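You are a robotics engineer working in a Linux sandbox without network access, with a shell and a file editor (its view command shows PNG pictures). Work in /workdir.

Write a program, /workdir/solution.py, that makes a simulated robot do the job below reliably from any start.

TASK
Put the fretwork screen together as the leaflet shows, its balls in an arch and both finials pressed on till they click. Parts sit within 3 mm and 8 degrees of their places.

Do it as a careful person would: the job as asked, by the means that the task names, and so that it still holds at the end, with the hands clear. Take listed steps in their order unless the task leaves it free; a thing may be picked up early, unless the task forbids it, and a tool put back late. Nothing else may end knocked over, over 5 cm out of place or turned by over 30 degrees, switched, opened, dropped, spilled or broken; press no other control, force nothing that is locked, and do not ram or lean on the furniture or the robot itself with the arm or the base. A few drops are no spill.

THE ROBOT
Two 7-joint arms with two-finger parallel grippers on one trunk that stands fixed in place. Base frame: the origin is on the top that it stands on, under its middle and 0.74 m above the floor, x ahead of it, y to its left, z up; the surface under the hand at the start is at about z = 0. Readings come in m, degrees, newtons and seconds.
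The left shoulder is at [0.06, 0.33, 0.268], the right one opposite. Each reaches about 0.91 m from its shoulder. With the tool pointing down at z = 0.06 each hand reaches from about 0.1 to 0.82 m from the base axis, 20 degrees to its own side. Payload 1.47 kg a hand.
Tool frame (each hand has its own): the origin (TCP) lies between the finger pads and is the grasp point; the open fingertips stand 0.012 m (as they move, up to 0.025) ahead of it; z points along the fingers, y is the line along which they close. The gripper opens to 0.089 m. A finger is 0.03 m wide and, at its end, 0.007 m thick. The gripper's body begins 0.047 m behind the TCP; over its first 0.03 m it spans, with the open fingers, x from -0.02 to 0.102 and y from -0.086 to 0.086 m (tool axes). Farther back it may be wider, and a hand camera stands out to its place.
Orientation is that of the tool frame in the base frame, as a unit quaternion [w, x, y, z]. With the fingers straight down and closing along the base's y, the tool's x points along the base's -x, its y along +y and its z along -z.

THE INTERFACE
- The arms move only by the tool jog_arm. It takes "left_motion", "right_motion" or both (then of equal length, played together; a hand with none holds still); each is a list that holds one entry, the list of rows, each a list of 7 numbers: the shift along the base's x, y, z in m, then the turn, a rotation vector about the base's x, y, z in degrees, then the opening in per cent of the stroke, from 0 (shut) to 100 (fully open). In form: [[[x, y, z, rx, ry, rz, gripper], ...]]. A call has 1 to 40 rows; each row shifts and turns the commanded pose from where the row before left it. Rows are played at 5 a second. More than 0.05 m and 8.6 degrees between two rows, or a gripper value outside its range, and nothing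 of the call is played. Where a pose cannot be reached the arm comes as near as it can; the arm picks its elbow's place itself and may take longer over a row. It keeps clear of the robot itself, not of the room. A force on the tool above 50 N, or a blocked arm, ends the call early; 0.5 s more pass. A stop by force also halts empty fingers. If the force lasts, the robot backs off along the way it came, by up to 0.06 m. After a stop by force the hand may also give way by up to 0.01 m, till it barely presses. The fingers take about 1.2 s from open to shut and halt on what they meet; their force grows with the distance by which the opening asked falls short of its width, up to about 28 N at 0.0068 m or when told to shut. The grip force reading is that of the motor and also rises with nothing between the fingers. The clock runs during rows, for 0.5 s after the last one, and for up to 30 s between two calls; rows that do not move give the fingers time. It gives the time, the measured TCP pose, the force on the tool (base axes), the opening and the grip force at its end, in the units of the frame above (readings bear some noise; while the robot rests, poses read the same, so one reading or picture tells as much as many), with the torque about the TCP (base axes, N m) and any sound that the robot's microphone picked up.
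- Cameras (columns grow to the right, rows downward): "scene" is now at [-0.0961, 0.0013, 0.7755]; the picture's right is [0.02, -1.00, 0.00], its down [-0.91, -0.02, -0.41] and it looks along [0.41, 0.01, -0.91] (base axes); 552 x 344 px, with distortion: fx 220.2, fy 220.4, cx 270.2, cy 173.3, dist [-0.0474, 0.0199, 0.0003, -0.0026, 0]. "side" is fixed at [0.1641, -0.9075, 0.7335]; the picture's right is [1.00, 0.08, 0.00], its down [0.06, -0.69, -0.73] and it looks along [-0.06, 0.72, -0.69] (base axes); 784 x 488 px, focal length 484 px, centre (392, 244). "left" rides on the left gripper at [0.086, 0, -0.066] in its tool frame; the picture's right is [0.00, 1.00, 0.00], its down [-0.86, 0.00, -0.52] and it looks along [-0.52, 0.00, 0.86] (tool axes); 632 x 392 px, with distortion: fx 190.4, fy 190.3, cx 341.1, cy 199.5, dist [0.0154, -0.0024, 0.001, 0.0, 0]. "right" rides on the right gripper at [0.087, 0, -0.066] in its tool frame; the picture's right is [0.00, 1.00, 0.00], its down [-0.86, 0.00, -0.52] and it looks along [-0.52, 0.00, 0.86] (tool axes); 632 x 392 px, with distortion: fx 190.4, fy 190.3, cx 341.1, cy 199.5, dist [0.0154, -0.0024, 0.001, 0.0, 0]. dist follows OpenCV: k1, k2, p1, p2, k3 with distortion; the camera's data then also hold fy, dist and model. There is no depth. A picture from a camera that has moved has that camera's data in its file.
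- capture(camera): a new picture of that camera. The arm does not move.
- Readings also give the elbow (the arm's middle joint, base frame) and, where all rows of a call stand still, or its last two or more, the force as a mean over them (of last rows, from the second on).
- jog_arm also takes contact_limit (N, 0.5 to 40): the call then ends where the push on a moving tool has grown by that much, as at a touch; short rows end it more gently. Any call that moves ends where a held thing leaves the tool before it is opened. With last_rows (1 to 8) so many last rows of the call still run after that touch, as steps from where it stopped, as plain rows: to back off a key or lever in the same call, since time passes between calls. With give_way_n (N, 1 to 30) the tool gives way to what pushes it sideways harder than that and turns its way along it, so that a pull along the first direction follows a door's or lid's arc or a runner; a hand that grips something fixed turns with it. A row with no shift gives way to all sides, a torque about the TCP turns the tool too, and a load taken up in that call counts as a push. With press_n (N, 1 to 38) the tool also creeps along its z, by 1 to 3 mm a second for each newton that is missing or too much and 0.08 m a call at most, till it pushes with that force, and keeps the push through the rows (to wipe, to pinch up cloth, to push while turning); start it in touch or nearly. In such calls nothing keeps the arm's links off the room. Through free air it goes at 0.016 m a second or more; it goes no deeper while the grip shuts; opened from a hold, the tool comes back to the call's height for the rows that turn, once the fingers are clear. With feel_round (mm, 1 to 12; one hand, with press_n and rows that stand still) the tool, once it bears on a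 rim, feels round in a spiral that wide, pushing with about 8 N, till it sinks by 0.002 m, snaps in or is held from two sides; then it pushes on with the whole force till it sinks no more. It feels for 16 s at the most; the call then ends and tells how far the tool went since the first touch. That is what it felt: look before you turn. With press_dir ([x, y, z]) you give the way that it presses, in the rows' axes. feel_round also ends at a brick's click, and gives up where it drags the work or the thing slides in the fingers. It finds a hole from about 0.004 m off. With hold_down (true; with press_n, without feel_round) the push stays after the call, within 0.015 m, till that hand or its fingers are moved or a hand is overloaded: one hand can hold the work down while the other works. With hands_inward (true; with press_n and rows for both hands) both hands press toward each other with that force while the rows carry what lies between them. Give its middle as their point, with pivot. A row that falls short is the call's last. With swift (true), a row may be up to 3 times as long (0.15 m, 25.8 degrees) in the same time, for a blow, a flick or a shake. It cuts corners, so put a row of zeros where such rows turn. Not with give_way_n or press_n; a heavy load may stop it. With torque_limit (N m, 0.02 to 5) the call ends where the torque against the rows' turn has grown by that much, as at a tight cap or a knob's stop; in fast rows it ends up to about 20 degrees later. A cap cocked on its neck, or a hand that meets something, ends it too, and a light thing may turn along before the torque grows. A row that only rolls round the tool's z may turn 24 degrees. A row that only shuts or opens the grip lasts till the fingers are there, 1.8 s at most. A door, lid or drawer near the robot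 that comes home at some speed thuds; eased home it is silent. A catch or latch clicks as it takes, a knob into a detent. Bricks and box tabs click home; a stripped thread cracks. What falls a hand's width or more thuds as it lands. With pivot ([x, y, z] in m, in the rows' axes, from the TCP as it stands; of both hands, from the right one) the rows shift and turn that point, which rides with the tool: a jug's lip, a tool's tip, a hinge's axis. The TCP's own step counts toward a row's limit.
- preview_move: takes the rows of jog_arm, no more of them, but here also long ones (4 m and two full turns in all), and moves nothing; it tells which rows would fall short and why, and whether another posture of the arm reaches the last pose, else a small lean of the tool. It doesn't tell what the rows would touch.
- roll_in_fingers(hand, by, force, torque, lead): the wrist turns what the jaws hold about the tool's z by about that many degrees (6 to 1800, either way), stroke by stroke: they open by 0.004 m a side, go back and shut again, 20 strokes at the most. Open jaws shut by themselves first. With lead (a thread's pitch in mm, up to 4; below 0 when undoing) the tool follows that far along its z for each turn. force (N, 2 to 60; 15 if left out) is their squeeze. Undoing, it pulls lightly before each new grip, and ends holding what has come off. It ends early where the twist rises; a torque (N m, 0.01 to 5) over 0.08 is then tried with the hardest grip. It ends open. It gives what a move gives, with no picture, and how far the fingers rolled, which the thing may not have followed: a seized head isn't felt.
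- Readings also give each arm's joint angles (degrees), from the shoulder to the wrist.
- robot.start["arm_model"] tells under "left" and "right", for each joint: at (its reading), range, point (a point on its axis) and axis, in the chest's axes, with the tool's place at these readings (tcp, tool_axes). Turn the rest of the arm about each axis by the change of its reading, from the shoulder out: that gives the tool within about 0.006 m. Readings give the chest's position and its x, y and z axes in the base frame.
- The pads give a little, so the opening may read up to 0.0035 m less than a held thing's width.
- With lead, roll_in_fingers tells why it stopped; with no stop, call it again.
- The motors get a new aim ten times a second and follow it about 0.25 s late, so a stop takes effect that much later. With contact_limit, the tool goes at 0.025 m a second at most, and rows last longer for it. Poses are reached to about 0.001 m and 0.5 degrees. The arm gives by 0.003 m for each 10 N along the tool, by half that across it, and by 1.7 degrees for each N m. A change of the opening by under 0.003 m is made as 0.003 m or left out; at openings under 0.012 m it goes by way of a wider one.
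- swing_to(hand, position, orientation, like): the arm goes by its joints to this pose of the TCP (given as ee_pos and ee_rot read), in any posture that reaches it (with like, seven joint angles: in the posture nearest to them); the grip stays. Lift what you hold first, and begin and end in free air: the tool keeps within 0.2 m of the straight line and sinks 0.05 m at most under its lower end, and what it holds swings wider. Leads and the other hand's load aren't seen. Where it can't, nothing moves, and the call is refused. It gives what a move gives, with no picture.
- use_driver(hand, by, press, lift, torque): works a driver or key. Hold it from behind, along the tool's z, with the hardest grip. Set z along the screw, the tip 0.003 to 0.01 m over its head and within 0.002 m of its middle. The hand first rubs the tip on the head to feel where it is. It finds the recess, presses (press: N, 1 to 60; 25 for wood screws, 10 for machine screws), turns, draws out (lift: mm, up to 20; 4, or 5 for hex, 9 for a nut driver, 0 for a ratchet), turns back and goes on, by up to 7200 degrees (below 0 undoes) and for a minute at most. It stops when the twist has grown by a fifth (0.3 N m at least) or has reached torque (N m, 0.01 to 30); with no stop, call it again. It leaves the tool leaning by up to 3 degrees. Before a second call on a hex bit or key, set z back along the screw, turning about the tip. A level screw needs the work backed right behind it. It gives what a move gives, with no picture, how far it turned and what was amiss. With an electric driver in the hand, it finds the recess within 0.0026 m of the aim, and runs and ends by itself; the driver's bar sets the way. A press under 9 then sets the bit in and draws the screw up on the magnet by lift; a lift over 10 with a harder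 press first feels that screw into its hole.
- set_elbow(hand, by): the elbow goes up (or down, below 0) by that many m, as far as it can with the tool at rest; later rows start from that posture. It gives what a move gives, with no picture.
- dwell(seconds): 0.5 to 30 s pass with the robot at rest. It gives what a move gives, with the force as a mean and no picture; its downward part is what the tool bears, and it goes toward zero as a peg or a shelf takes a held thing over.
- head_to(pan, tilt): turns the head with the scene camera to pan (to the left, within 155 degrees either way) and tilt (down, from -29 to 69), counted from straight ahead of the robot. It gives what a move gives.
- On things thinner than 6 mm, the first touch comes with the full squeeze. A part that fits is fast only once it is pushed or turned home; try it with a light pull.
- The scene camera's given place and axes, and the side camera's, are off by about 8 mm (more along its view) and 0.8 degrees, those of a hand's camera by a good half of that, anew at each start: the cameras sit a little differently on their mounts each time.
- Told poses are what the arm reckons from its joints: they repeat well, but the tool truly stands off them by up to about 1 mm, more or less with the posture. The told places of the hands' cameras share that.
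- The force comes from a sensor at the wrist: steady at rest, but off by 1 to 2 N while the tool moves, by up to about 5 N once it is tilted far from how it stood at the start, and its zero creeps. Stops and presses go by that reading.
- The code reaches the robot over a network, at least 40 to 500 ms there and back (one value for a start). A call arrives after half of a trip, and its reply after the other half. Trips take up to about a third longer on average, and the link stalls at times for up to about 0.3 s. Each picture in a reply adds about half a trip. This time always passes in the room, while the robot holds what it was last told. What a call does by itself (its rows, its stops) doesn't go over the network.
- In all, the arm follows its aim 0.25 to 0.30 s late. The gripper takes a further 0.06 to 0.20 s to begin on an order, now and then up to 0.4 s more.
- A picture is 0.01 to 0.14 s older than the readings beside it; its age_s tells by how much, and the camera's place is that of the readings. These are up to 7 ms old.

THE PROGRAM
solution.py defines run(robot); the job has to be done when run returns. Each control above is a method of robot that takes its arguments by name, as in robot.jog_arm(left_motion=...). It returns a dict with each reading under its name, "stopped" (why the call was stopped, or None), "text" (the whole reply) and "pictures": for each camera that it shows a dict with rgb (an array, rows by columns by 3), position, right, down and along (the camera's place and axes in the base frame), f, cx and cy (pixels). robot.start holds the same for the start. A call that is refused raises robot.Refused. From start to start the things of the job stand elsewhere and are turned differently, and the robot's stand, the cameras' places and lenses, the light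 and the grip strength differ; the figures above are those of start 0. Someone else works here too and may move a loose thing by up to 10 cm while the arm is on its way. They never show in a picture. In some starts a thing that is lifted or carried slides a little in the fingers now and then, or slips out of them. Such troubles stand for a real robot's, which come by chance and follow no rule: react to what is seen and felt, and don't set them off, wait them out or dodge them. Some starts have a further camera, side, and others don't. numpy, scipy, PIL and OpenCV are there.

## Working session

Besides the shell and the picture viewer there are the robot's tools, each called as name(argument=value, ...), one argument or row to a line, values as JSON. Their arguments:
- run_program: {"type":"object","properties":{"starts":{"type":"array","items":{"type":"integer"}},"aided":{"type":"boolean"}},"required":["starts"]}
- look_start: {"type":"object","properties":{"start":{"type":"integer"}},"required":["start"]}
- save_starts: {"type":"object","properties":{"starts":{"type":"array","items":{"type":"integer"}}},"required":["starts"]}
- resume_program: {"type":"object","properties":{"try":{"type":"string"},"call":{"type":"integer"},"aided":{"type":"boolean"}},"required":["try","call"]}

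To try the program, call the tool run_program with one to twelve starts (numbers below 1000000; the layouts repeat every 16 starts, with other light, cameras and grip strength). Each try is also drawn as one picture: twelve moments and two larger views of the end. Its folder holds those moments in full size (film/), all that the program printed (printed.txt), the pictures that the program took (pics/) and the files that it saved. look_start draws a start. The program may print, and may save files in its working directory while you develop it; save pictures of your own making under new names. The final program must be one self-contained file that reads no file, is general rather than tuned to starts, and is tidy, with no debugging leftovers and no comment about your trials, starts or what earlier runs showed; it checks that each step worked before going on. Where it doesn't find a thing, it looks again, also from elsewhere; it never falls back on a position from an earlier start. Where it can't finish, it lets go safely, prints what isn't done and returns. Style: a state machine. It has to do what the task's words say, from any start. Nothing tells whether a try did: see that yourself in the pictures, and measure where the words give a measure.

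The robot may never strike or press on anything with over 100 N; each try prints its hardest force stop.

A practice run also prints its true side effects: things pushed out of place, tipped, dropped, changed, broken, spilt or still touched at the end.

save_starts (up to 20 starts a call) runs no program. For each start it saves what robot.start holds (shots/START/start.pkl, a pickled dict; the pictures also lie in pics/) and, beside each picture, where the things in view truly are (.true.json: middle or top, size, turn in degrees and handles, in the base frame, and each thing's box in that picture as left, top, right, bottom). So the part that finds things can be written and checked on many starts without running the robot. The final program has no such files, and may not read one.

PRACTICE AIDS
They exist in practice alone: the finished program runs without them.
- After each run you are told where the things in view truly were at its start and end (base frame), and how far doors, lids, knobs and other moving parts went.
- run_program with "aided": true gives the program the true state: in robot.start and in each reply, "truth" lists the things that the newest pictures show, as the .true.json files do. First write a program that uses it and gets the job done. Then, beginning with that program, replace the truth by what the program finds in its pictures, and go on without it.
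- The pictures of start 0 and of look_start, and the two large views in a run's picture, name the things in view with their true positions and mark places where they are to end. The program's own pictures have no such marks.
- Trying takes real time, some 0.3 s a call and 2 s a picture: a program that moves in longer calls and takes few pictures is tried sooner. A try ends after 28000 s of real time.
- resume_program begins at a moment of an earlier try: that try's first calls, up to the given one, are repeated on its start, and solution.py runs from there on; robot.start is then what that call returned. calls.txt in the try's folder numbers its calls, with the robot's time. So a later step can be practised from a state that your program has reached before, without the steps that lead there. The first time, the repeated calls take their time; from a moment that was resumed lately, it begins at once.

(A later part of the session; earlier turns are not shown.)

View /workdir/tmp/m0.png

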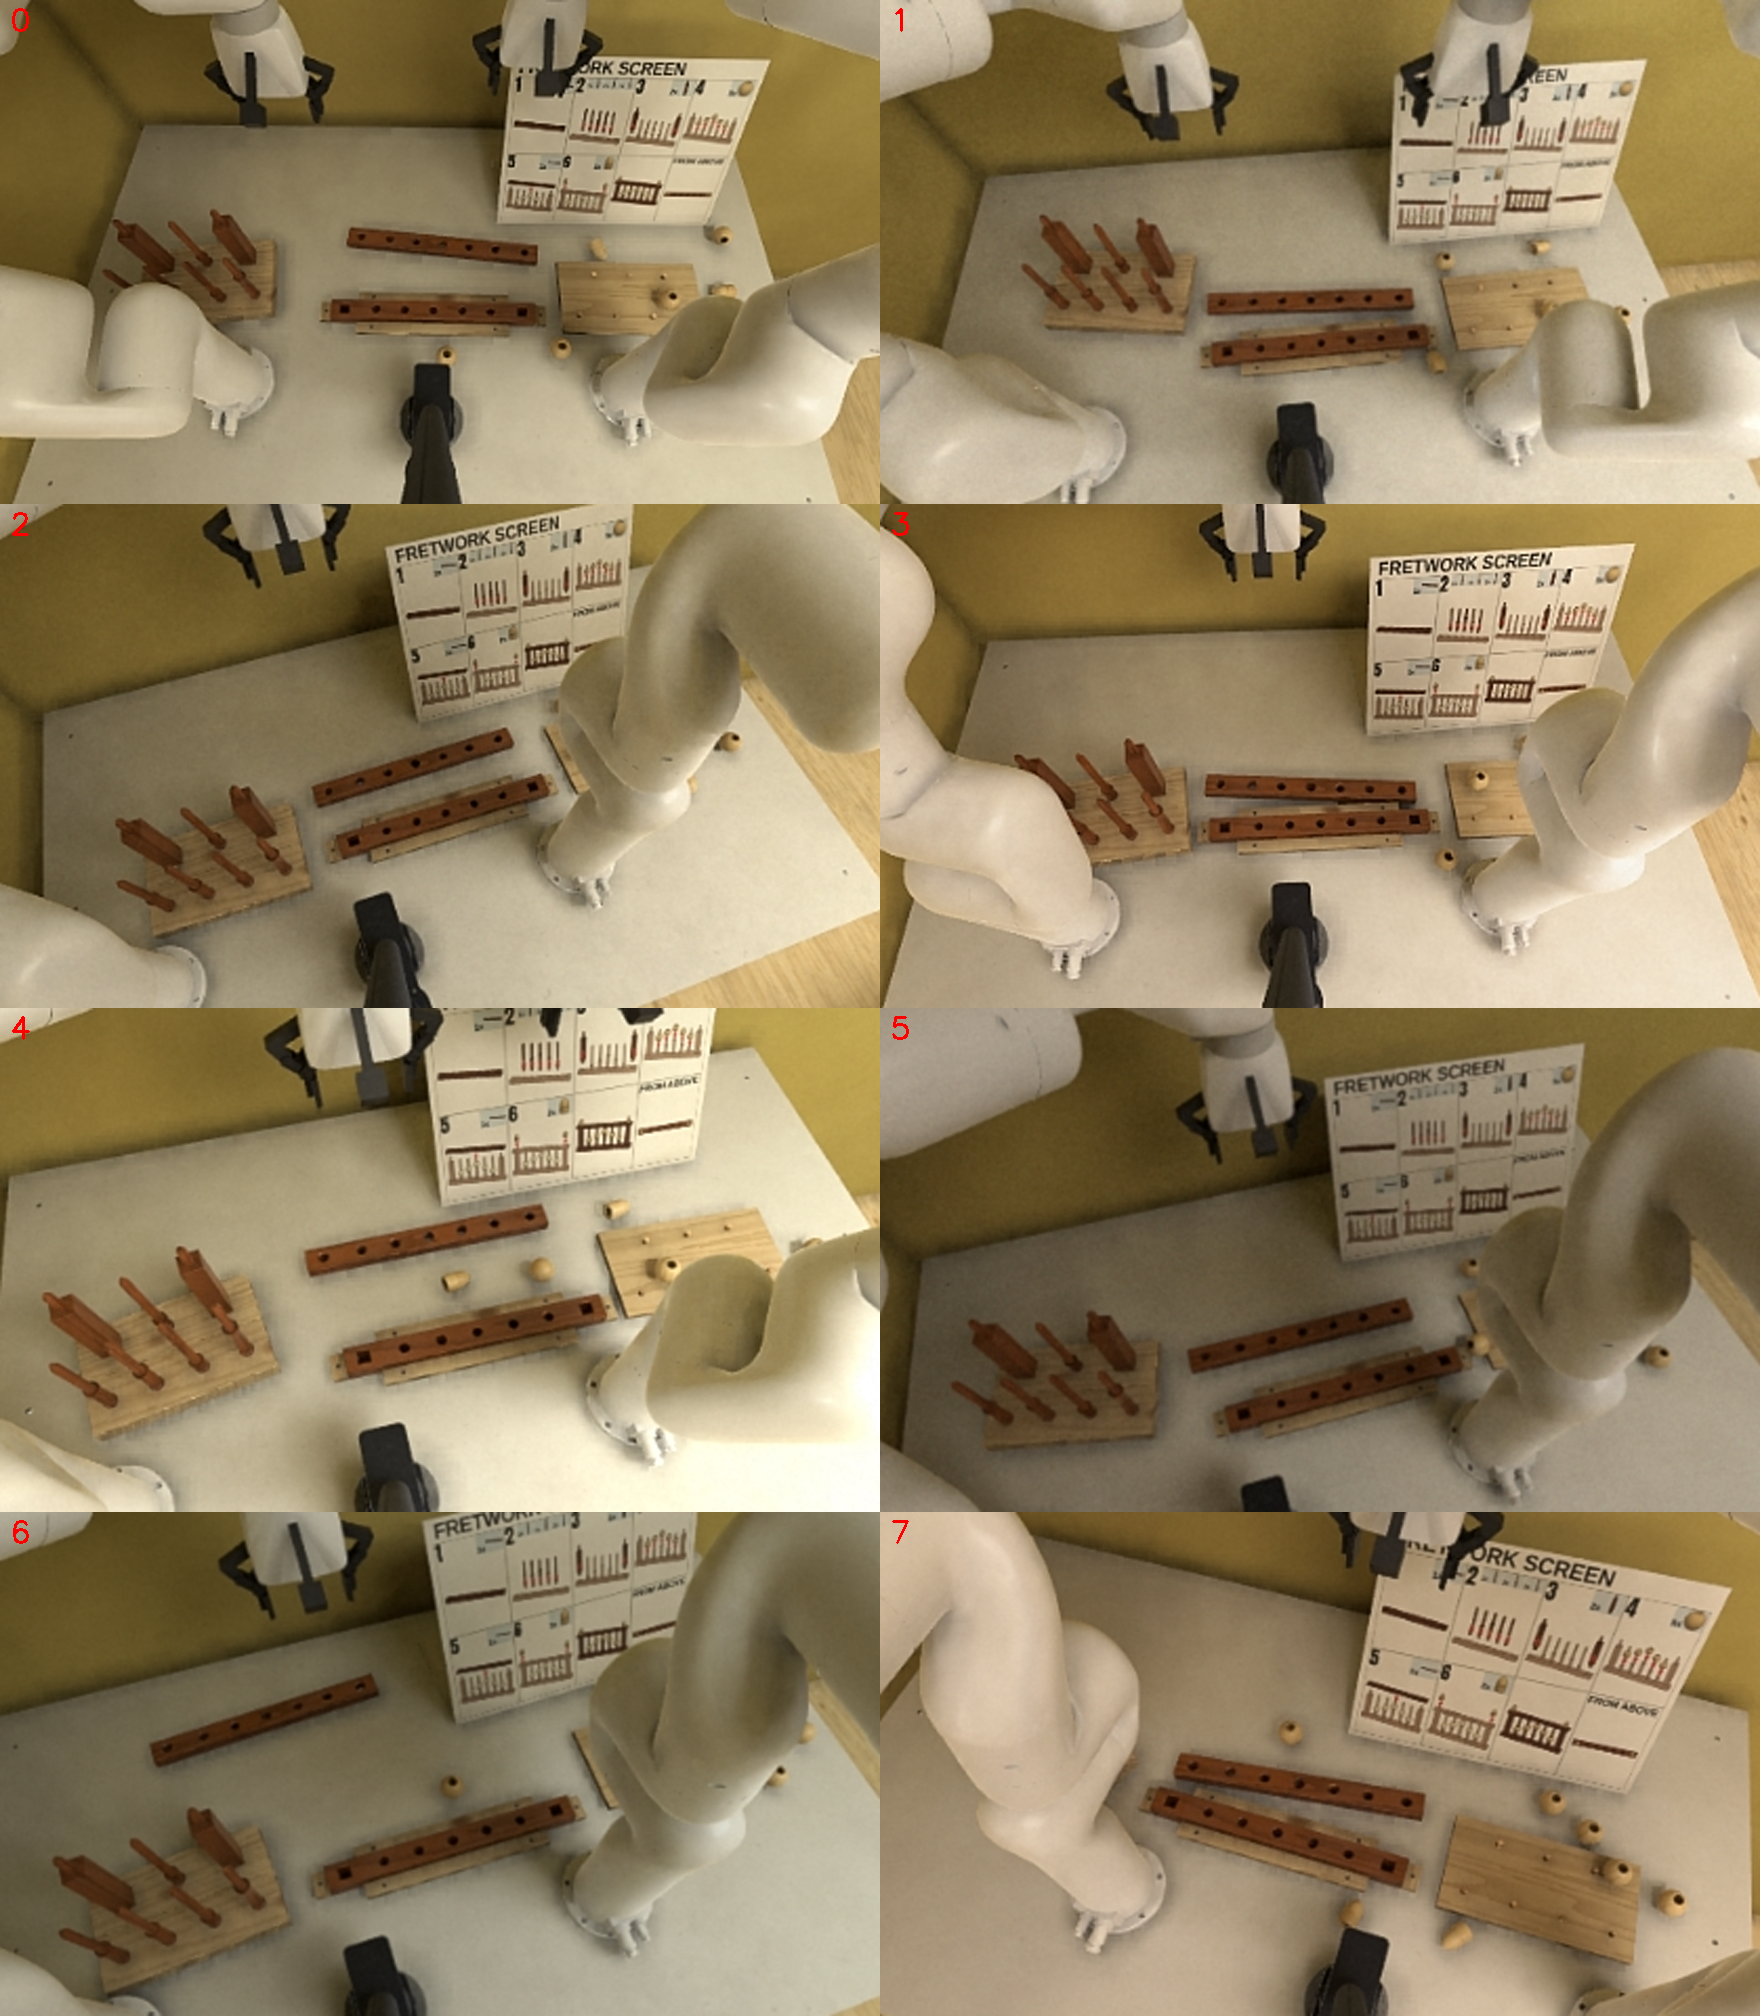

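View /workdir/tmp/m1.png

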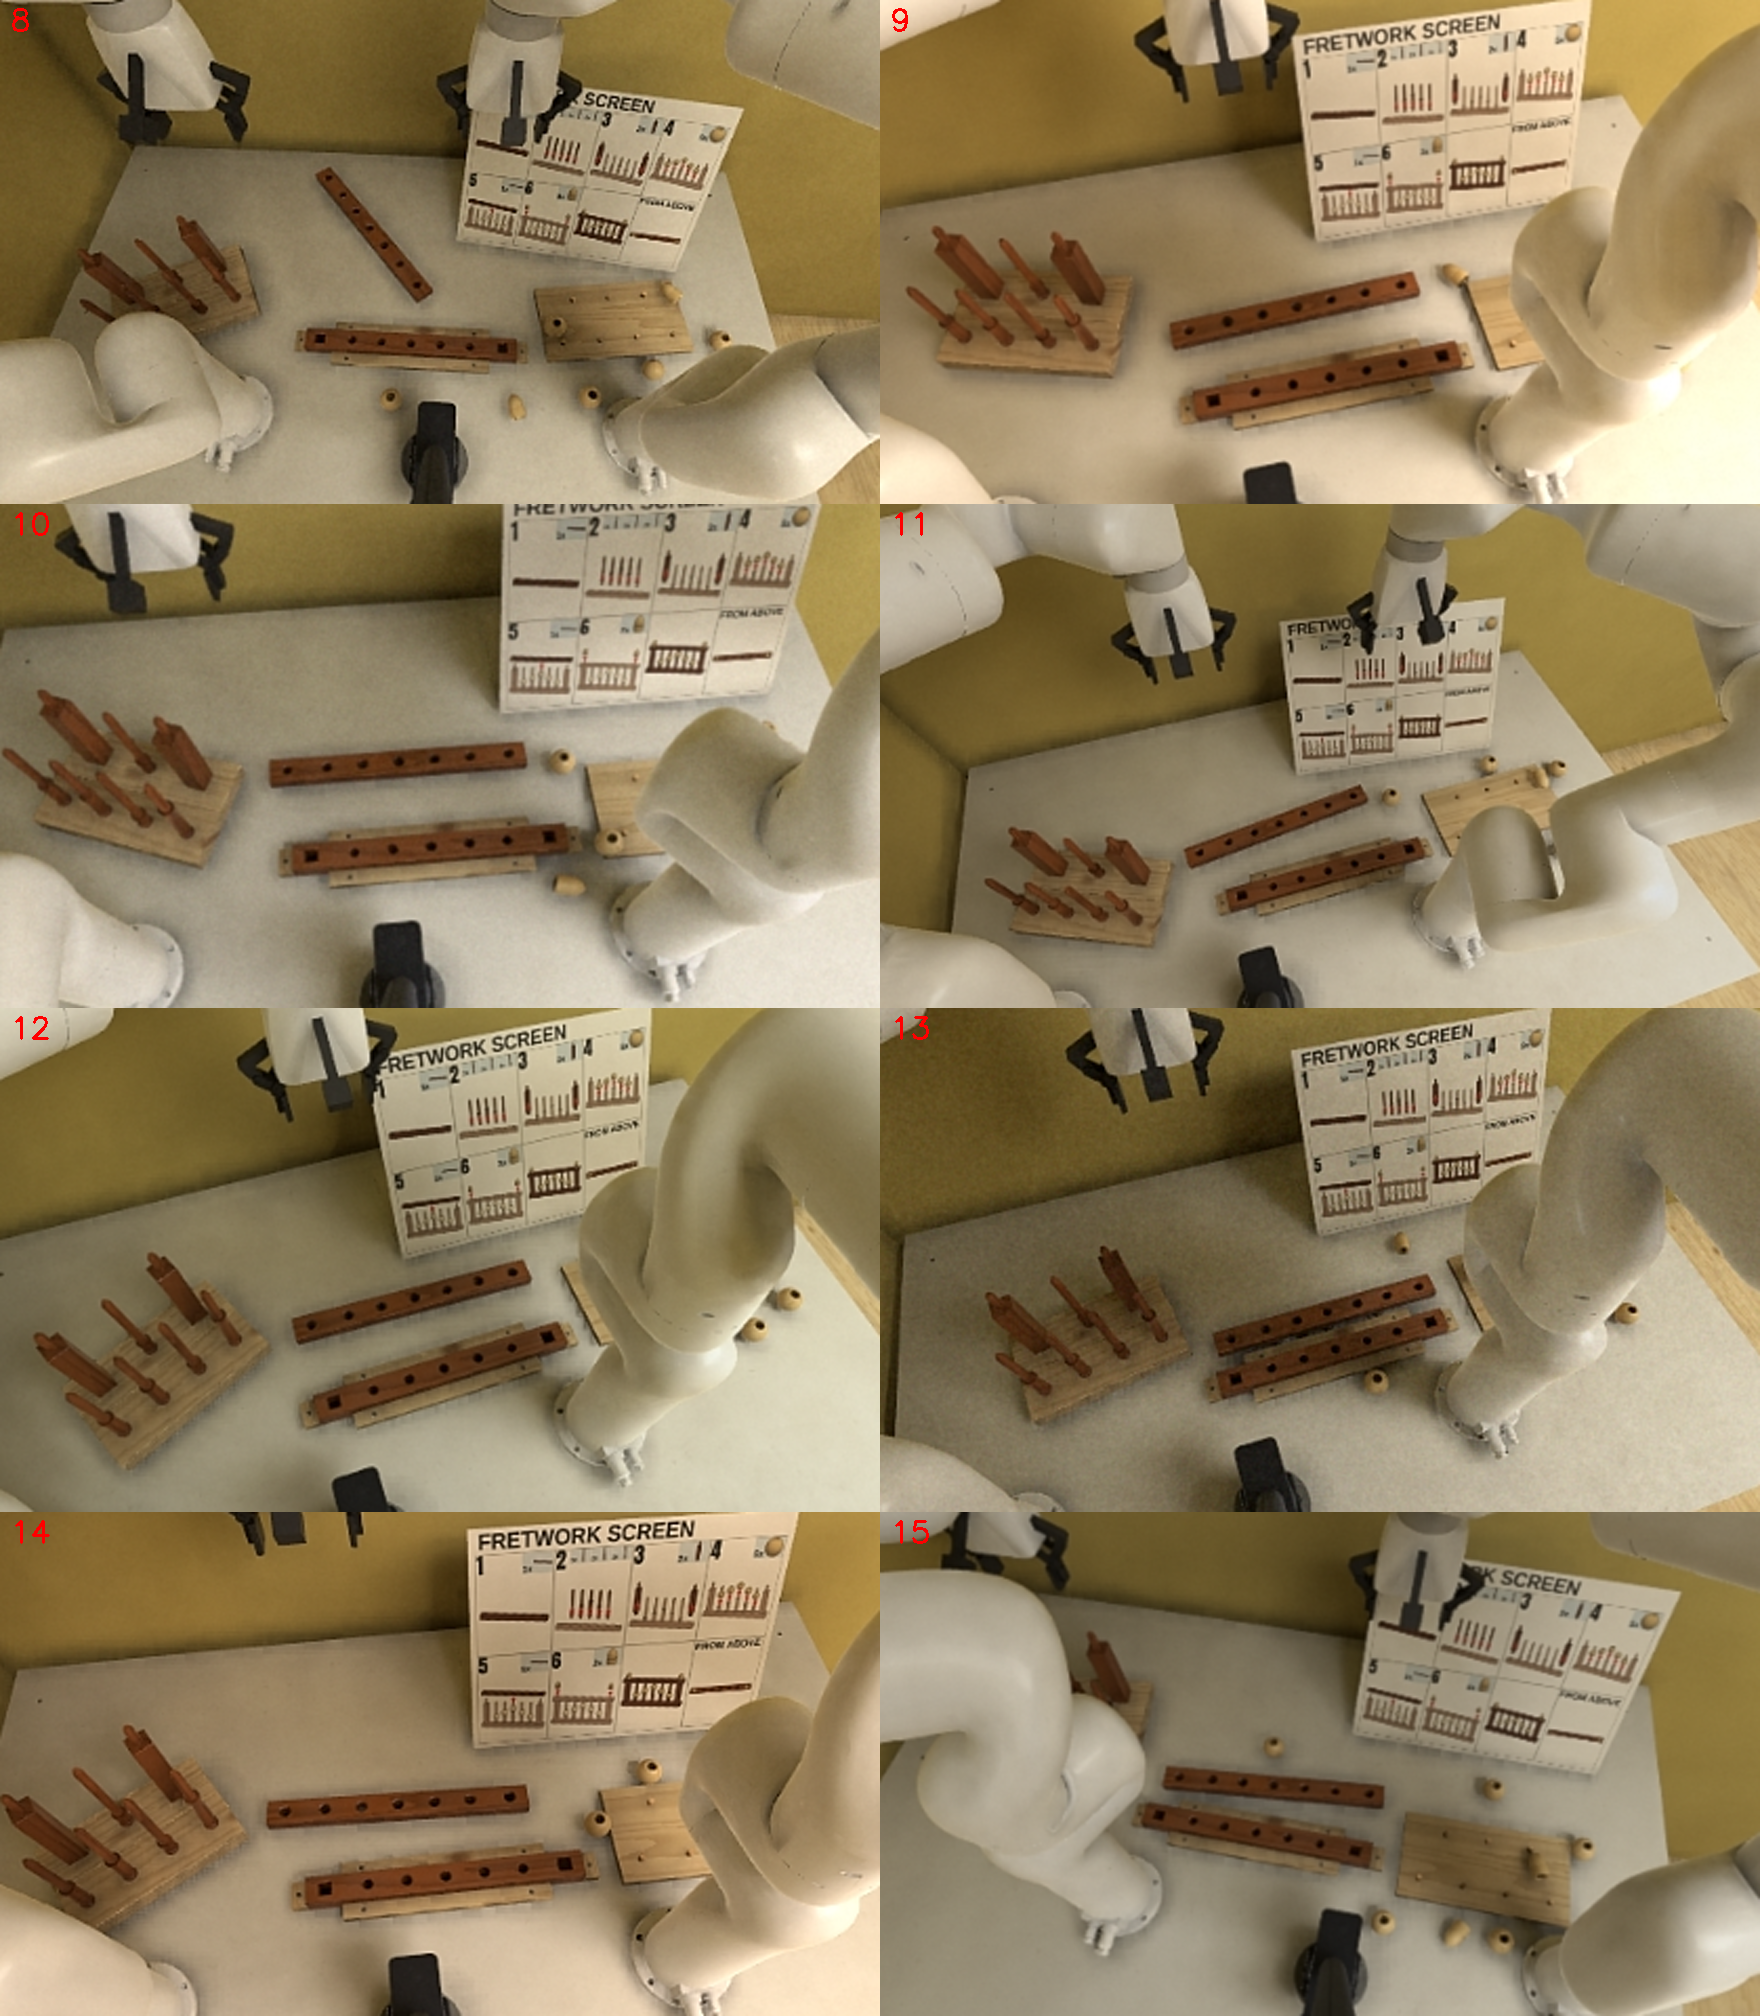

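```bash
cd /workdir; mkdir -p dev; cat > dev/xlib.py <<'E'
import numpy as np, time, pickle
from scipy.spatial.transform import Rotation as Rot
def q2R(q): return Rot.from_quat([q[1],q[2],q[3],q[0]]).as_matrix()
def R2q(R):
    x,y,z,w=Rot.from_matrix(R).as_quat(); return [float(w),float(x),float(y),float(z)]
def rv(v): return Rot.from_rotvec(np.radians(v)).as_matrix()
DOWN=np.diag([-1.,1,-1])
def ori(yaw=0,pitch=0,roll=0):
    # pitch>0: fingers point forward (away from the camera side)
    return rv([0,0,yaw])@rv([0,-pitch,0])@rv([roll,0,0])@DOWN
class X:
    def __init__(s,robot):
        s.r=robot; s.last=robot.start; s.g={'left':100,'right':100}; s.log=[]
    def pose(s,h): return np.array(s.last[h+'_ee_pos']),q2R(s.last[h+'_ee_rot'])
    def rows(s,h,p,R,g=None,step=0.04,ang=8):
        p0,R0=s.pose(h)
        if p is None: p=p0
        if R is None: R=R0
        d=np.array(p)-p0; w=np.degrees(Rot.from_matrix(R@R0.T).as_rotvec())
        n=max(1,int(np.ceil(max(np.linalg.norm(d)/step,np.linalg.norm(w)/ang))))
        if g is not None: s.g[h]=g
        return [[*map(float,d/n),*map(float,w/n),float(s.g[h])]]*n
    def note(s,tag,r):
        s.last=r; s.log.append((tag,{k:v for k,v in r.items() if k!='pictures'}))
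        return r
    def move(s,h,p=None,R=None,g=None,step=0.04,ang=8,extra=0,**kw):
        rows=s.rows(h,p,R,g,step,ang)+[[0,0,0,0,0,0,s.g[h]]]*extra
        t=time.time()
        r=s.note('move',s.r.jog_arm(**{h+'_motion':[rows]},**kw))
        pp,RR=s.pose(h)
        print('move',h,len(rows),'t',r['clock'],'real %.1f'%(time.time()-t),'stopped',r['stopped'],'pos',pp,'err',None if p is None else np.round((pp-p)*1000,1),None if R is None else np.round(np.degrees(Rot.from_matrix(RR@R.T).as_rotvec()),2),'F',r[h+'_wrist_force'],'gap',r[h+'_finger_gap'],'q',r[h+'_joint angles'],list(r.get('pictures',{})))
        return r
    def cap(s,c):
        t=time.time(); r=s.r.capture(camera=c); print('cap',c,'real %.1f'%(time.time()-t)); return r
E
cat > dev/e1.py <<'E'
def run(robot):
    x=X(robot)
    print([a for a in dir(robot) if not a.startswith('_')])
    print(robot.start.keys()); print(robot.start.get('truth'))
    r=x.move('left',[0.40,0.15,0.28],ori())
    print(r['text']); print(r.keys())
    r=x.cap('left'); print(r['text']); print(r.keys())
    r=robot.preview_move(left_motion=[[[-0.3,0,-0.2,0,0,0,100],[0,0.2,0,0,0,0,100]]]); print(r)
    x.move('right',[0.33,-0.40,0.30],ori())
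    x.move('left',[0.23,0.0,0.25],ori())
    x.move('left',[0.23,0.0,0.08],ori()); x.cap('left')
    x.move('left',[0.23,0.13,0.05],ori()); x.cap('left')
    x.move('left',[0.36,0.12,0.045],ori()); x.cap('left')
    x.move('left',[0.36,0.12,0.25],ori())
    x.move('left',[0.27,0.15,0.2],ori(90,30)); x.cap('left')
    x.move('left',[0.26,0.24,0.17],ori(90,50)); x.cap('left')
    x.move('right',[0.29,-0.53,0.2],ori()); x.cap('right')
    x.move('right',[0.27,-0.53,0.05],ori()); x.cap('right')
    x.move('right',[0.25,-0.42,0.07],ori()); x.cap('right')
    x.cap('side'); x.cap('scene')
    r=robot.head_to(pan=0,tilt=69); print(r['text'], r.keys(), r.get('pictures',{}).keys())
    r=robot.dwell(seconds=0.5); print(r['text'])
E
cat dev/xlib.py dev/e1.py > solution.py
```

```text
(no output)
```

run_program(
  starts=[0],
  aided=true,
)

```text
start 0: the program ran to its end; ended at 31 s after 26 calls; force stops 0; side effects: none; picture: runs/002_start0/film.png
truly, at the start (base frame, m): low spindle middle [0.205, 0.377, 0.086], turned -82.0 degrees; maple ball middle [0.11, -0.024, 0.016], turned -161.0 degrees; middle spindle middle [0.189, 0.496, 0.086], turned -82.0 degrees; maple ball middle [0.128, -0.219, 0.016], turned -135.0 degrees; high spindle middle [0.213, 0.317, 0.086], turned -82.0 degrees; maple ball middle [0.219, -0.42, 0.028], turned -123.0 degrees; middle spindle middle [0.197, 0.436, 0.086], turned -82.0 degrees; maple ball middle [0.36, -0.559, 0.017], turned -100.0 degrees; low spindle middle [0.276, 0.416, 0.086], turned -82.0 degrees; maple ball middle [0.132, -0.528, 0.016], turned 92.0 degrees; end post middle [0.266, 0.491, 0.095], turned -82.0 degrees; end post middle [0.285, 0.342, 0.095], turned -82.0 degrees; top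 rail middle [0.327, -0.015, 0.009], turned 85.0 degrees; acorn finial middle [0.242, -0.533, 0.012], turned 28.0 degrees; acorn finial middle [0.323, -0.312, 0.012], turned 139.0 degrees; leaflet middle [0.484, -0.329, 0.133], turned -89.0 degrees
truly, at the end (base frame, m): low spindle middle [0.205, 0.377, 0.086], turned -82.0 degrees; maple ball middle [0.11, -0.024, 0.016], turned -161.0 degrees; middle spindle middle [0.189, 0.496, 0.086], turned -82.0 degrees; maple ball middle [0.128, -0.219, 0.016], turned -135.0 degrees; high spindle middle [0.213, 0.317, 0.086], turned -82.0 degrees; maple ball middle [0.219, -0.42, 0.028], turned -123.0 degrees; middle spindle middle [0.197, 0.436, 0.086], turned -82.0 degrees; maple ball middle [0.36, -0.559, 0.017], turned -100.0 degrees; low spindle middle [0.276, 0.416, 0.086], turned -82.0 degrees; maple ball middle [0.132, -0.528, 0.016], turned 92.0 degrees; end post middle [0.266, 0.491, 0.095], turned -82.0 degrees; end post middle [0.285, 0.342, 0.095], turned -82.0 degrees; top rail middle [0.327, -0.015, 0.009], turned 85.0 degrees; acorn finial middle [0.242, -0.533, 0.012], turned 28.0 degrees; acorn finial middle [0.323, -0.312, 0.012], turned 139.0 degrees; peg board middle [0.23, -0.36, 0.011], turned -90.0 degrees
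-56.9, 145.4, -52.0, 91.1, -173.0] []
cap right real 0.8
move right 4 t 25.4 real 1.1 stopped None pos [ 0.2696 -0.5307  0.0504] err [-0.4 -0.7  0.4] [-0.23 -0.34  0.  ] F [0.1, 0.0, 0.0] gap 0.0887 q [31.1, -72.4, -83.3, 158.2, -77.5, 75.9, -171.1] []
cap right real 0.9
move right 3 t 27.2 real 0.8 stopped None pos [ 0.2498 -0.4194  0.0696] err [-0.2  0.6 -0.4] [ 0.    0.23 -0.11] F [0.2, 0.1, -0.1] gap 0.0887 q [27.8, -75.8, -69.4, 173.2, -67.9, 78.4, -158.6] []
cap right real 0.7
cap side real 0.9
cap scene real 0.7
clock: 29.8
left_ee_pos: [0.2599, 0.2402, 0.1703]
left_ee_rot: [0.298, -0.639, 0.643, 0.3]
left_wrist_force: [0.3, -0.2, 0.7]
left_torque: [-0.07, 0.03, 0.05]
left_finger_gap: 0.0887
left_grasp_force: 0.1
left_joint angles: [68.6, -12.6, -13.9, 146.3, -28.2, 91.2, -22.9]
left_elbow: [0.0669, 0.3482, 0.565]
right_ee_pos: [0.25, -0.4203, 0.0697]
right_ee_rot: [-0.002, 0.001, 1.0, 0.002]
right_wrist_force: [0.1, -0.1, 0.1]
right_torque: [0.01, 0.02, 0.01]
right_finger_gap: 0.0887
right_grasp_force: 0.0
right_joint angles: [27.9, -75.7, -69.6, 173.0, -67.9, 78.4, -158.8]
right_elbow: [-0.164, -0.5041, 0.3581]
chest position: [0.0, -0.0001, 0.268]
chest axes: [[1.0, 0.0, 0.0], [0.0, 1.0, 0.0], [0.0, 0.0, 1.0]]
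head pan, tilt: [-0.1, 68.8] dict_keys(['stopped', 'text', 'clock', 'left_ee_pos', 'left_ee_rot', 'left_wrist_force', 'left_torque', 'left_finger_gap', 'left_grasp_force', 'left_joint angles', 'left_elbow', 'right_ee_pos', 'right_ee_rot', 'right_wrist_force', 'right_torque', 'right_finger_gap', 'right_grasp_force', 'right_joint angles', 'right_elbow', 'chest position', 'chest axes', 'head pan, tilt', 'truth', 'pictures']) dict_keys([])
clock: 31.0
left_ee_pos: [0.2599, 0.2402, 0.1703]
left_ee_rot: [0.298, -0.639, 0.643, 0.3]
left_wrist_force: [0.3, -0.1, 0.7]
left_mean force: [0.31, -0.19, 0.71]
left_torque: [-0.07, 0.03, 0.05]
left_finger_gap: 0.0887
left_grasp_force: 0.2
left_joint angles: [68.5, -12.6, -13.9, 146.3, -28.2, 91.2, -22.9]
left_elbow: [0.0669, 0.3482, 0.565]
right_ee_pos: [0.25, -0.4203, 0.0697]
right_ee_rot: [-0.002, 0.001, 1.0, 0.002]
right_wrist_force: [0.1, -0.1, -0.1]
right_mean force: [0.15, -0.05, -0.01]
right_torque: [0.01, 0.01, 0.0]
right_finger_gap: 0.0887
right_grasp_force: 0.1
right_joint angles: [27.9, -75.7, -69.6, 173.0, -67.9, 78.4, -158.8]
right_elbow: [-0.164, -0.5041, 0.3581]
chest position: [0.0, -0.0001, 0.268]
chest axes: [[1.0, 0.0, 0.0], [0.0, 1.0, 0.0], [0.0, 0.0, 1.0]]
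head pan, tilt: [-0.1, 68.8]
```

```bash
cd /workdir; ls -R runs | head -70; cat runs/002_start0/calls.txt | cut -c1-200 | head -8; cut -c1-420 runs/002_start0/printed.txt | head -75
```

```text
runs:
002_start0

runs/002_start0:
calls.txt
film
film.png
pics
printed.txt
solution.py

runs/002_start0/film:
00_0s.png
01_5s.png
02_5s.png
03_11s.png
04_11s.png
05_19s.png
06_19s.png
07_25s.png
08_25s.png
09_28s.png
10_28s.png
11_31s.png

runs/002_start0/pics:
000_left.json
000_left.png
000_right.json
000_right.png
000_scene.json
000_scene.png
000_side.json
000_side.png
002_left.json
002_left.png
008_left.json
008_left.png
011_left.json
011_left.png
013_left.json
013_left.png
017_left.json
017_left.png
019_left.json
019_left.png
021_right.json
021_right.png
024_right.json
024_right.png
026_right.json
026_right.png
027_side.json
027_side.png
028_scene.json
028_scene.png
1 1.3 s jog_arm
2 1.6 s capture
3 2.0 s preview_move
4 5.1 s jog_arm
5 7.1 s jog_arm
6 8.9 s jog_arm
7 9.2 s capture
8 10.9 s jog_arm
['Refused', 'start']
dict_keys(['stopped', 'text', 'clock', 'left_ee_pos', 'left_ee_rot', 'left_wrist_force', 'left_torque', 'left_finger_gap', 'left_grasp_force', 'left_joint angles', 'left_elbow', 'right_ee_pos', 'right_ee_rot', 'right_wrist_force', 'right_torque', 'right_finger_gap', 'right_grasp_force', 'right_joint angles', 'right_elbow', 'chest position', 'chest axes', 'head pan, tilt', 'truth', 'pictures', 'arm_model'])
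[{'name': 'low spindle', 'centre': [0.205, 0.377, 0.086], 'size': [0.02, 0.02, 0.157], 'yaw': -82.0, 'tilt': 0, 'foot_top_z': [0.007, 0.164]}, {'name': 'maple ball', 'centre': [0.11, -0.024, 0.016], 'size': [0.035, 0.035, 0.032], 'yaw': -161.0, 'tilt': 0, 'foot_top_z': [0.0, 0.032]}, {'name': 'middle spindle', 'centre': [0.189, 0.496, 0.086], 'size': [0.02, 0.02, 0.157], 'yaw': -82.0, 'tilt': 0, 'foot_top_z': [0.007,
move left 2 t 1.3 real 0.6 stopped None pos [0.4001 0.1495 0.2796] err [ 0.1 -0.5 -0.4] [ 0.23 -0.11  0.  ] F [0.1, 0.0, 0.1] gap 0.0887 q [88.6, -30.3, -49.6, 125.5, -23.5, 76.5, -131.0] []
clock: 1.3
left_ee_pos: [0.4001, 0.1495, 0.2796]
left_ee_rot: [0.001, 0.0, 1.0, 0.002]
left_wrist_force: [0.1, 0.0, 0.1]
left_torque: [-0.01, 0.0, 0.01]
left_finger_gap: 0.0887
left_grasp_force: 0.0
left_joint angles: [88.6, -30.3, -49.6, 125.5, -23.5, 76.5, -131.0]
left_elbow: [0.097, 0.4489, 0.538]
right_ee_pos: [0.4439, -0.1315, 0.292]
right_ee_rot: [-0.001, 0.001, 1.0, -0.001]
right_wrist_force: [0.0, 0.0, 0.0]
right_torque: [0.0, 0.0, 0.0]
right_finger_gap: 0.0887
right_grasp_force: 0.0
right_joint angles: [57.4, -10.2, -27.7, 116.0, -5.0, 73.2, -148.4]
right_elbow: [0.0769, -0.3478, 0.5649]
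left joints allow a turn about the tool's z of: [80.0, -330.0]
chest position: [0.0, -0.0001, 0.268]
chest axes: [[1.0, 0.0, 0.0], [0.0, 1.0, 0.0], [0.0, 0.0, 1.0]]
head pan, tilt: [1.1, 65.9]
dict_keys(['stopped', 'text', 'clock', 'left_ee_pos', 'left_ee_rot', 'left_wrist_force', 'left_torque', 'left_finger_gap', 'left_grasp_force', 'left_joint angles', 'left_elbow', 'right_ee_pos', 'right_ee_rot', 'right_wrist_force', 'right_torque', 'right_finger_gap', 'right_grasp_force', 'right_joint angles', 'right_elbow', "left joints allow a turn about the tool's z of", 'chest position', 'chest axes', 'head pan, ti
cap left real 0.7
taken
dict_keys(['stopped', 'text', 'taken', 'truth', 'pictures'])
{'stopped': None, 'text': 'left hand would fall short: row 2 (row 2: joint 2, 4 at its end (1 is at the shoulder); short by 0.168 m and 0.0 degrees; no clear posture reaches the last pose from here)', 'left hand would fall short': 'row 2 (row 2: joint 2, 4 at its end (1 is at the shoulder); short by 0.168 m and 0.0 degrees; no clear posture reaches the last pose from here)', 'truth': [{'name': 'low spindle', 'centre'
move right 8 t 5.1 real 1.4 stopped None pos [ 0.3309 -0.3996  0.3006] err [0.9 0.4 0.6] [ 0.    0.11 -0.11] F [0.0, 0.0, 0.0] gap 0.0887 q [37.2, -51.4, -33.9, 137.4, -25.9, 88.9, -165.0] []
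move left 6 t 7.1 real 1.1 stopped None pos [2.289e-01 1.000e-04 2.505e-01] err [-1.1  0.1  0.5] [ 0.11 -0.23  0.  ] F [-0.1, -0.1, 0.2] gap 0.0887 q [99.5, -23.9, -32.0, 132.8, -13.6, 68.4, -105.1] []
move left 5 t 8.9 real 0.8 stopped None pos [0.2309 0.001  0.0794] err [ 0.9  1.  -0.6] [0.11 0.57 0.  ] F [-0.1, 0.6, -0.2] gap 0.0887 q [100.4, -3.9, -38.4, 148.2, -3.4, 35.3, -115.2] []
cap left real 0.7
move left 4 t 10.9 real 0.8 stopped None pos [0.2291 0.1291 0.0504] err [-0.9 -0.9  0.4] [-0.23  0.    0.  ] F [0.0, 0.0, 0.1] gap 0.0887 q [83.4, -22.9, -41.4, 169.3, -29.1, 31.4, -110.3] []
cap left real 1.0
move left 4 t 13.1 real 0.8 stopped None pos [0.3611 0.1205 0.0448] err [ 1.1  0.5 -0.2] [0.   0.   0.11] F [-0.1, 0.0, 0.0] gap 0.0887 q [94.7, 4.1, -58.9, 150.1, 7.4, 28.0, -150.6] []
cap left real 0.7
move left 6 t 15.4 real 0.9 stopped None pos [0.359  0.1196 0.2501] err [-1.  -0.4  0.1] [-0.11 -0.11  0.11] F [0.1, 0.1, -0.3] gap 0.0887 q [87.5, -30.9, -44.4, 133.2, -22.3, 71.2, -125.0] []
move left 12 t 18.6 real 1.4 stopped None pos [0.2711 0.1492 0.2   ] err [ 1.1 -0.8  0. ] [-0.    0.27  0.24] F [0.1, -0.1, 0.7] gap 0.0887 q [71.5, -16.2, -15.7, 137.6, -19.7, 84.7, -25.9] []
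cap left real 0.9
move left 3 t 20.4 real 0.7 stopped None pos [0.2597 0.2408 0.1701] err [-0.3  0.8  0.1] [-0.02  0.32 -0.12] F [0.4, -0.2, 0.8] gap 0.0887 q [68.5, -12.6, -13.9, 146.3, -28.2, 91.2, -22.8] []
cap left real 0.7
move right 5 t 22.7 real 1.0 stopped None pos [ 0.2896 -0.5299  0.1996] err [-0.4  0.1 -0.4] [0.11 0.11 0.  ] F [0.2, 0.0, -0.1] gap 0.0887 q [35.4, -70.5, -56.9, 145.4, -52.0, 91.1, -173.0] []
cap right real 0.8
move right 4 t 25.4 real 1.1 stopped None pos [ 0.2696 -0.5307  0.0504] err [-0.4 -0.7  0.4] [-0.23 -0.34  0.  ] F [0.1, 0.0, 0.0] gap 0.0887 q [31.1, -72.4, -83.3, 158.2, -77.5, 75.9, -171.1] []
cap right real 0.9
move right 3 t 27.2 real 0.8 stopped None pos [ 0.2498 -0.4194  0.0696] err [-0.2  0.6 -0.4] [ 0.    0.23 -0.11] F [0.2, 0.1, -0.1] gap 0.0887 q [27.8, -75.8, -69.4, 173.2, -67.9, 78.4, -158.6] []
cap right real 0.7
cap side real 0.9
cap scene real 0.7
clock: 29.8
left_ee_pos: [0.2599, 0.2402, 0.1703]
left_ee_rot: [0.298, -0.639, 0.643, 0.3]
left_wrist_force: [0.3, -0.2, 0.7]
left_torque: [-0.07, 0.03, 0.05]
left_finger_gap: 0.0887
left_grasp_force: 0.1
left_joint angles: [68.6, -12.6, -13.9, 146.3, -28.2, 91.2, -22.9]
left_elbow: [0.0669, 0.3482, 0.565]
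right_ee_pos: [0.25, -0.4203, 0.0697]
right_ee_rot: [-0.002, 0.001, 1.0, 0.002]
right_wrist_force: [0.1, -0.1, 0.1]
right_torque: [0.01, 0.02, 0.01]
right_finger_gap: 0.0887
right_grasp_force: 0.0
right_joint angles: [27.9, -75.7, -69.6, 173.0, -67.9, 78.4, -158.8]
right_elbow: [-0.164, -0.5041, 0.3581]
chest position: [0.0, -0.0001, 0.268]
chest axes: [[1.0, 0.0, 0.0], [0.0, 1.0, 0.0], [0.0, 0.0, 1.0]]
head pan, tilt: [-0.1, 68.8] dict_keys(['stopped', 'text', 'clock', 'left_ee_pos', 'left_ee_rot', 'left_wrist_force', 'left_torque', 'left_finger_gap', 'left_grasp_force', 'left_joint angles', 'left_elbow', 'right_ee_pos', 'right_ee_rot', 'right_wrist_force', 'right_torque', 'right_finger_gap', 'right_grasp_force', 'right_joint angles', 'right_elbow', 'chest position', 'chest axes', 'head pan, tilt', 'truth', 'pictur
clock: 31.0
left_ee_pos: [0.2599, 0.2402, 0.1703]
left_ee_rot: [0.298, -0.639, 0.643, 0.3]
left_wrist_force: [0.3, -0.1, 0.7]
```

```bash
cd /workdir; cat > dev/mont.py <<'E'
import cv2,sys,numpy as np
def mont(ims,cols,out=None):
    h=max(i.shape[0] for i in ims); w=max(i.shape[1] for i in ims)
    ims=[cv2.copyMakeBorder(i,0,h-i.shape[0],0,w-i.shape[1],cv2.BORDER_CONSTANT) for i in ims]
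    while len(ims)%cols: ims.append(np.zeros_like(ims[0]))
    m=np.vstack([np.hstack(ims[i:i+cols]) for i in range(0,len(ims),cols)])
    if out: cv2.imwrite(out,m)
    return m
if __name__=='__main__':
    # mont.py out cols scale file[:x0,y0,x1,y1] ...
    out,cols,sc=sys.argv[1],int(sys.argv[2]),float(sys.argv[3]); ims=[]
    for a in sys.argv[4:]:
        f,*c=a.split(':'); im=cv2.imread(f)
        if c: x0,y0,x1,y1=map(int,c[0].split(',')); im=im[y0:y1,x0:x1]
        im=cv2.resize(im,None,fx=sc,fy=sc,interpolation=cv2.INTER_CUBIC if sc>1 else cv2.INTER_AREA)
        cv2.putText(im,f.split('/')[-1][:-4],(4,14),0,0.45,(0,0,255),1); ims.append(im)
    mont(ims,cols,out)
E
P=runs/002_start0/pics; python3 dev/mont.py tmp/a.png 2 1.3 $P/008_left.png $P/011_left.png $P/013_left.png $P/019_left.png $P/024_right.png $P/026_right.png
```

```text
(no output)
```

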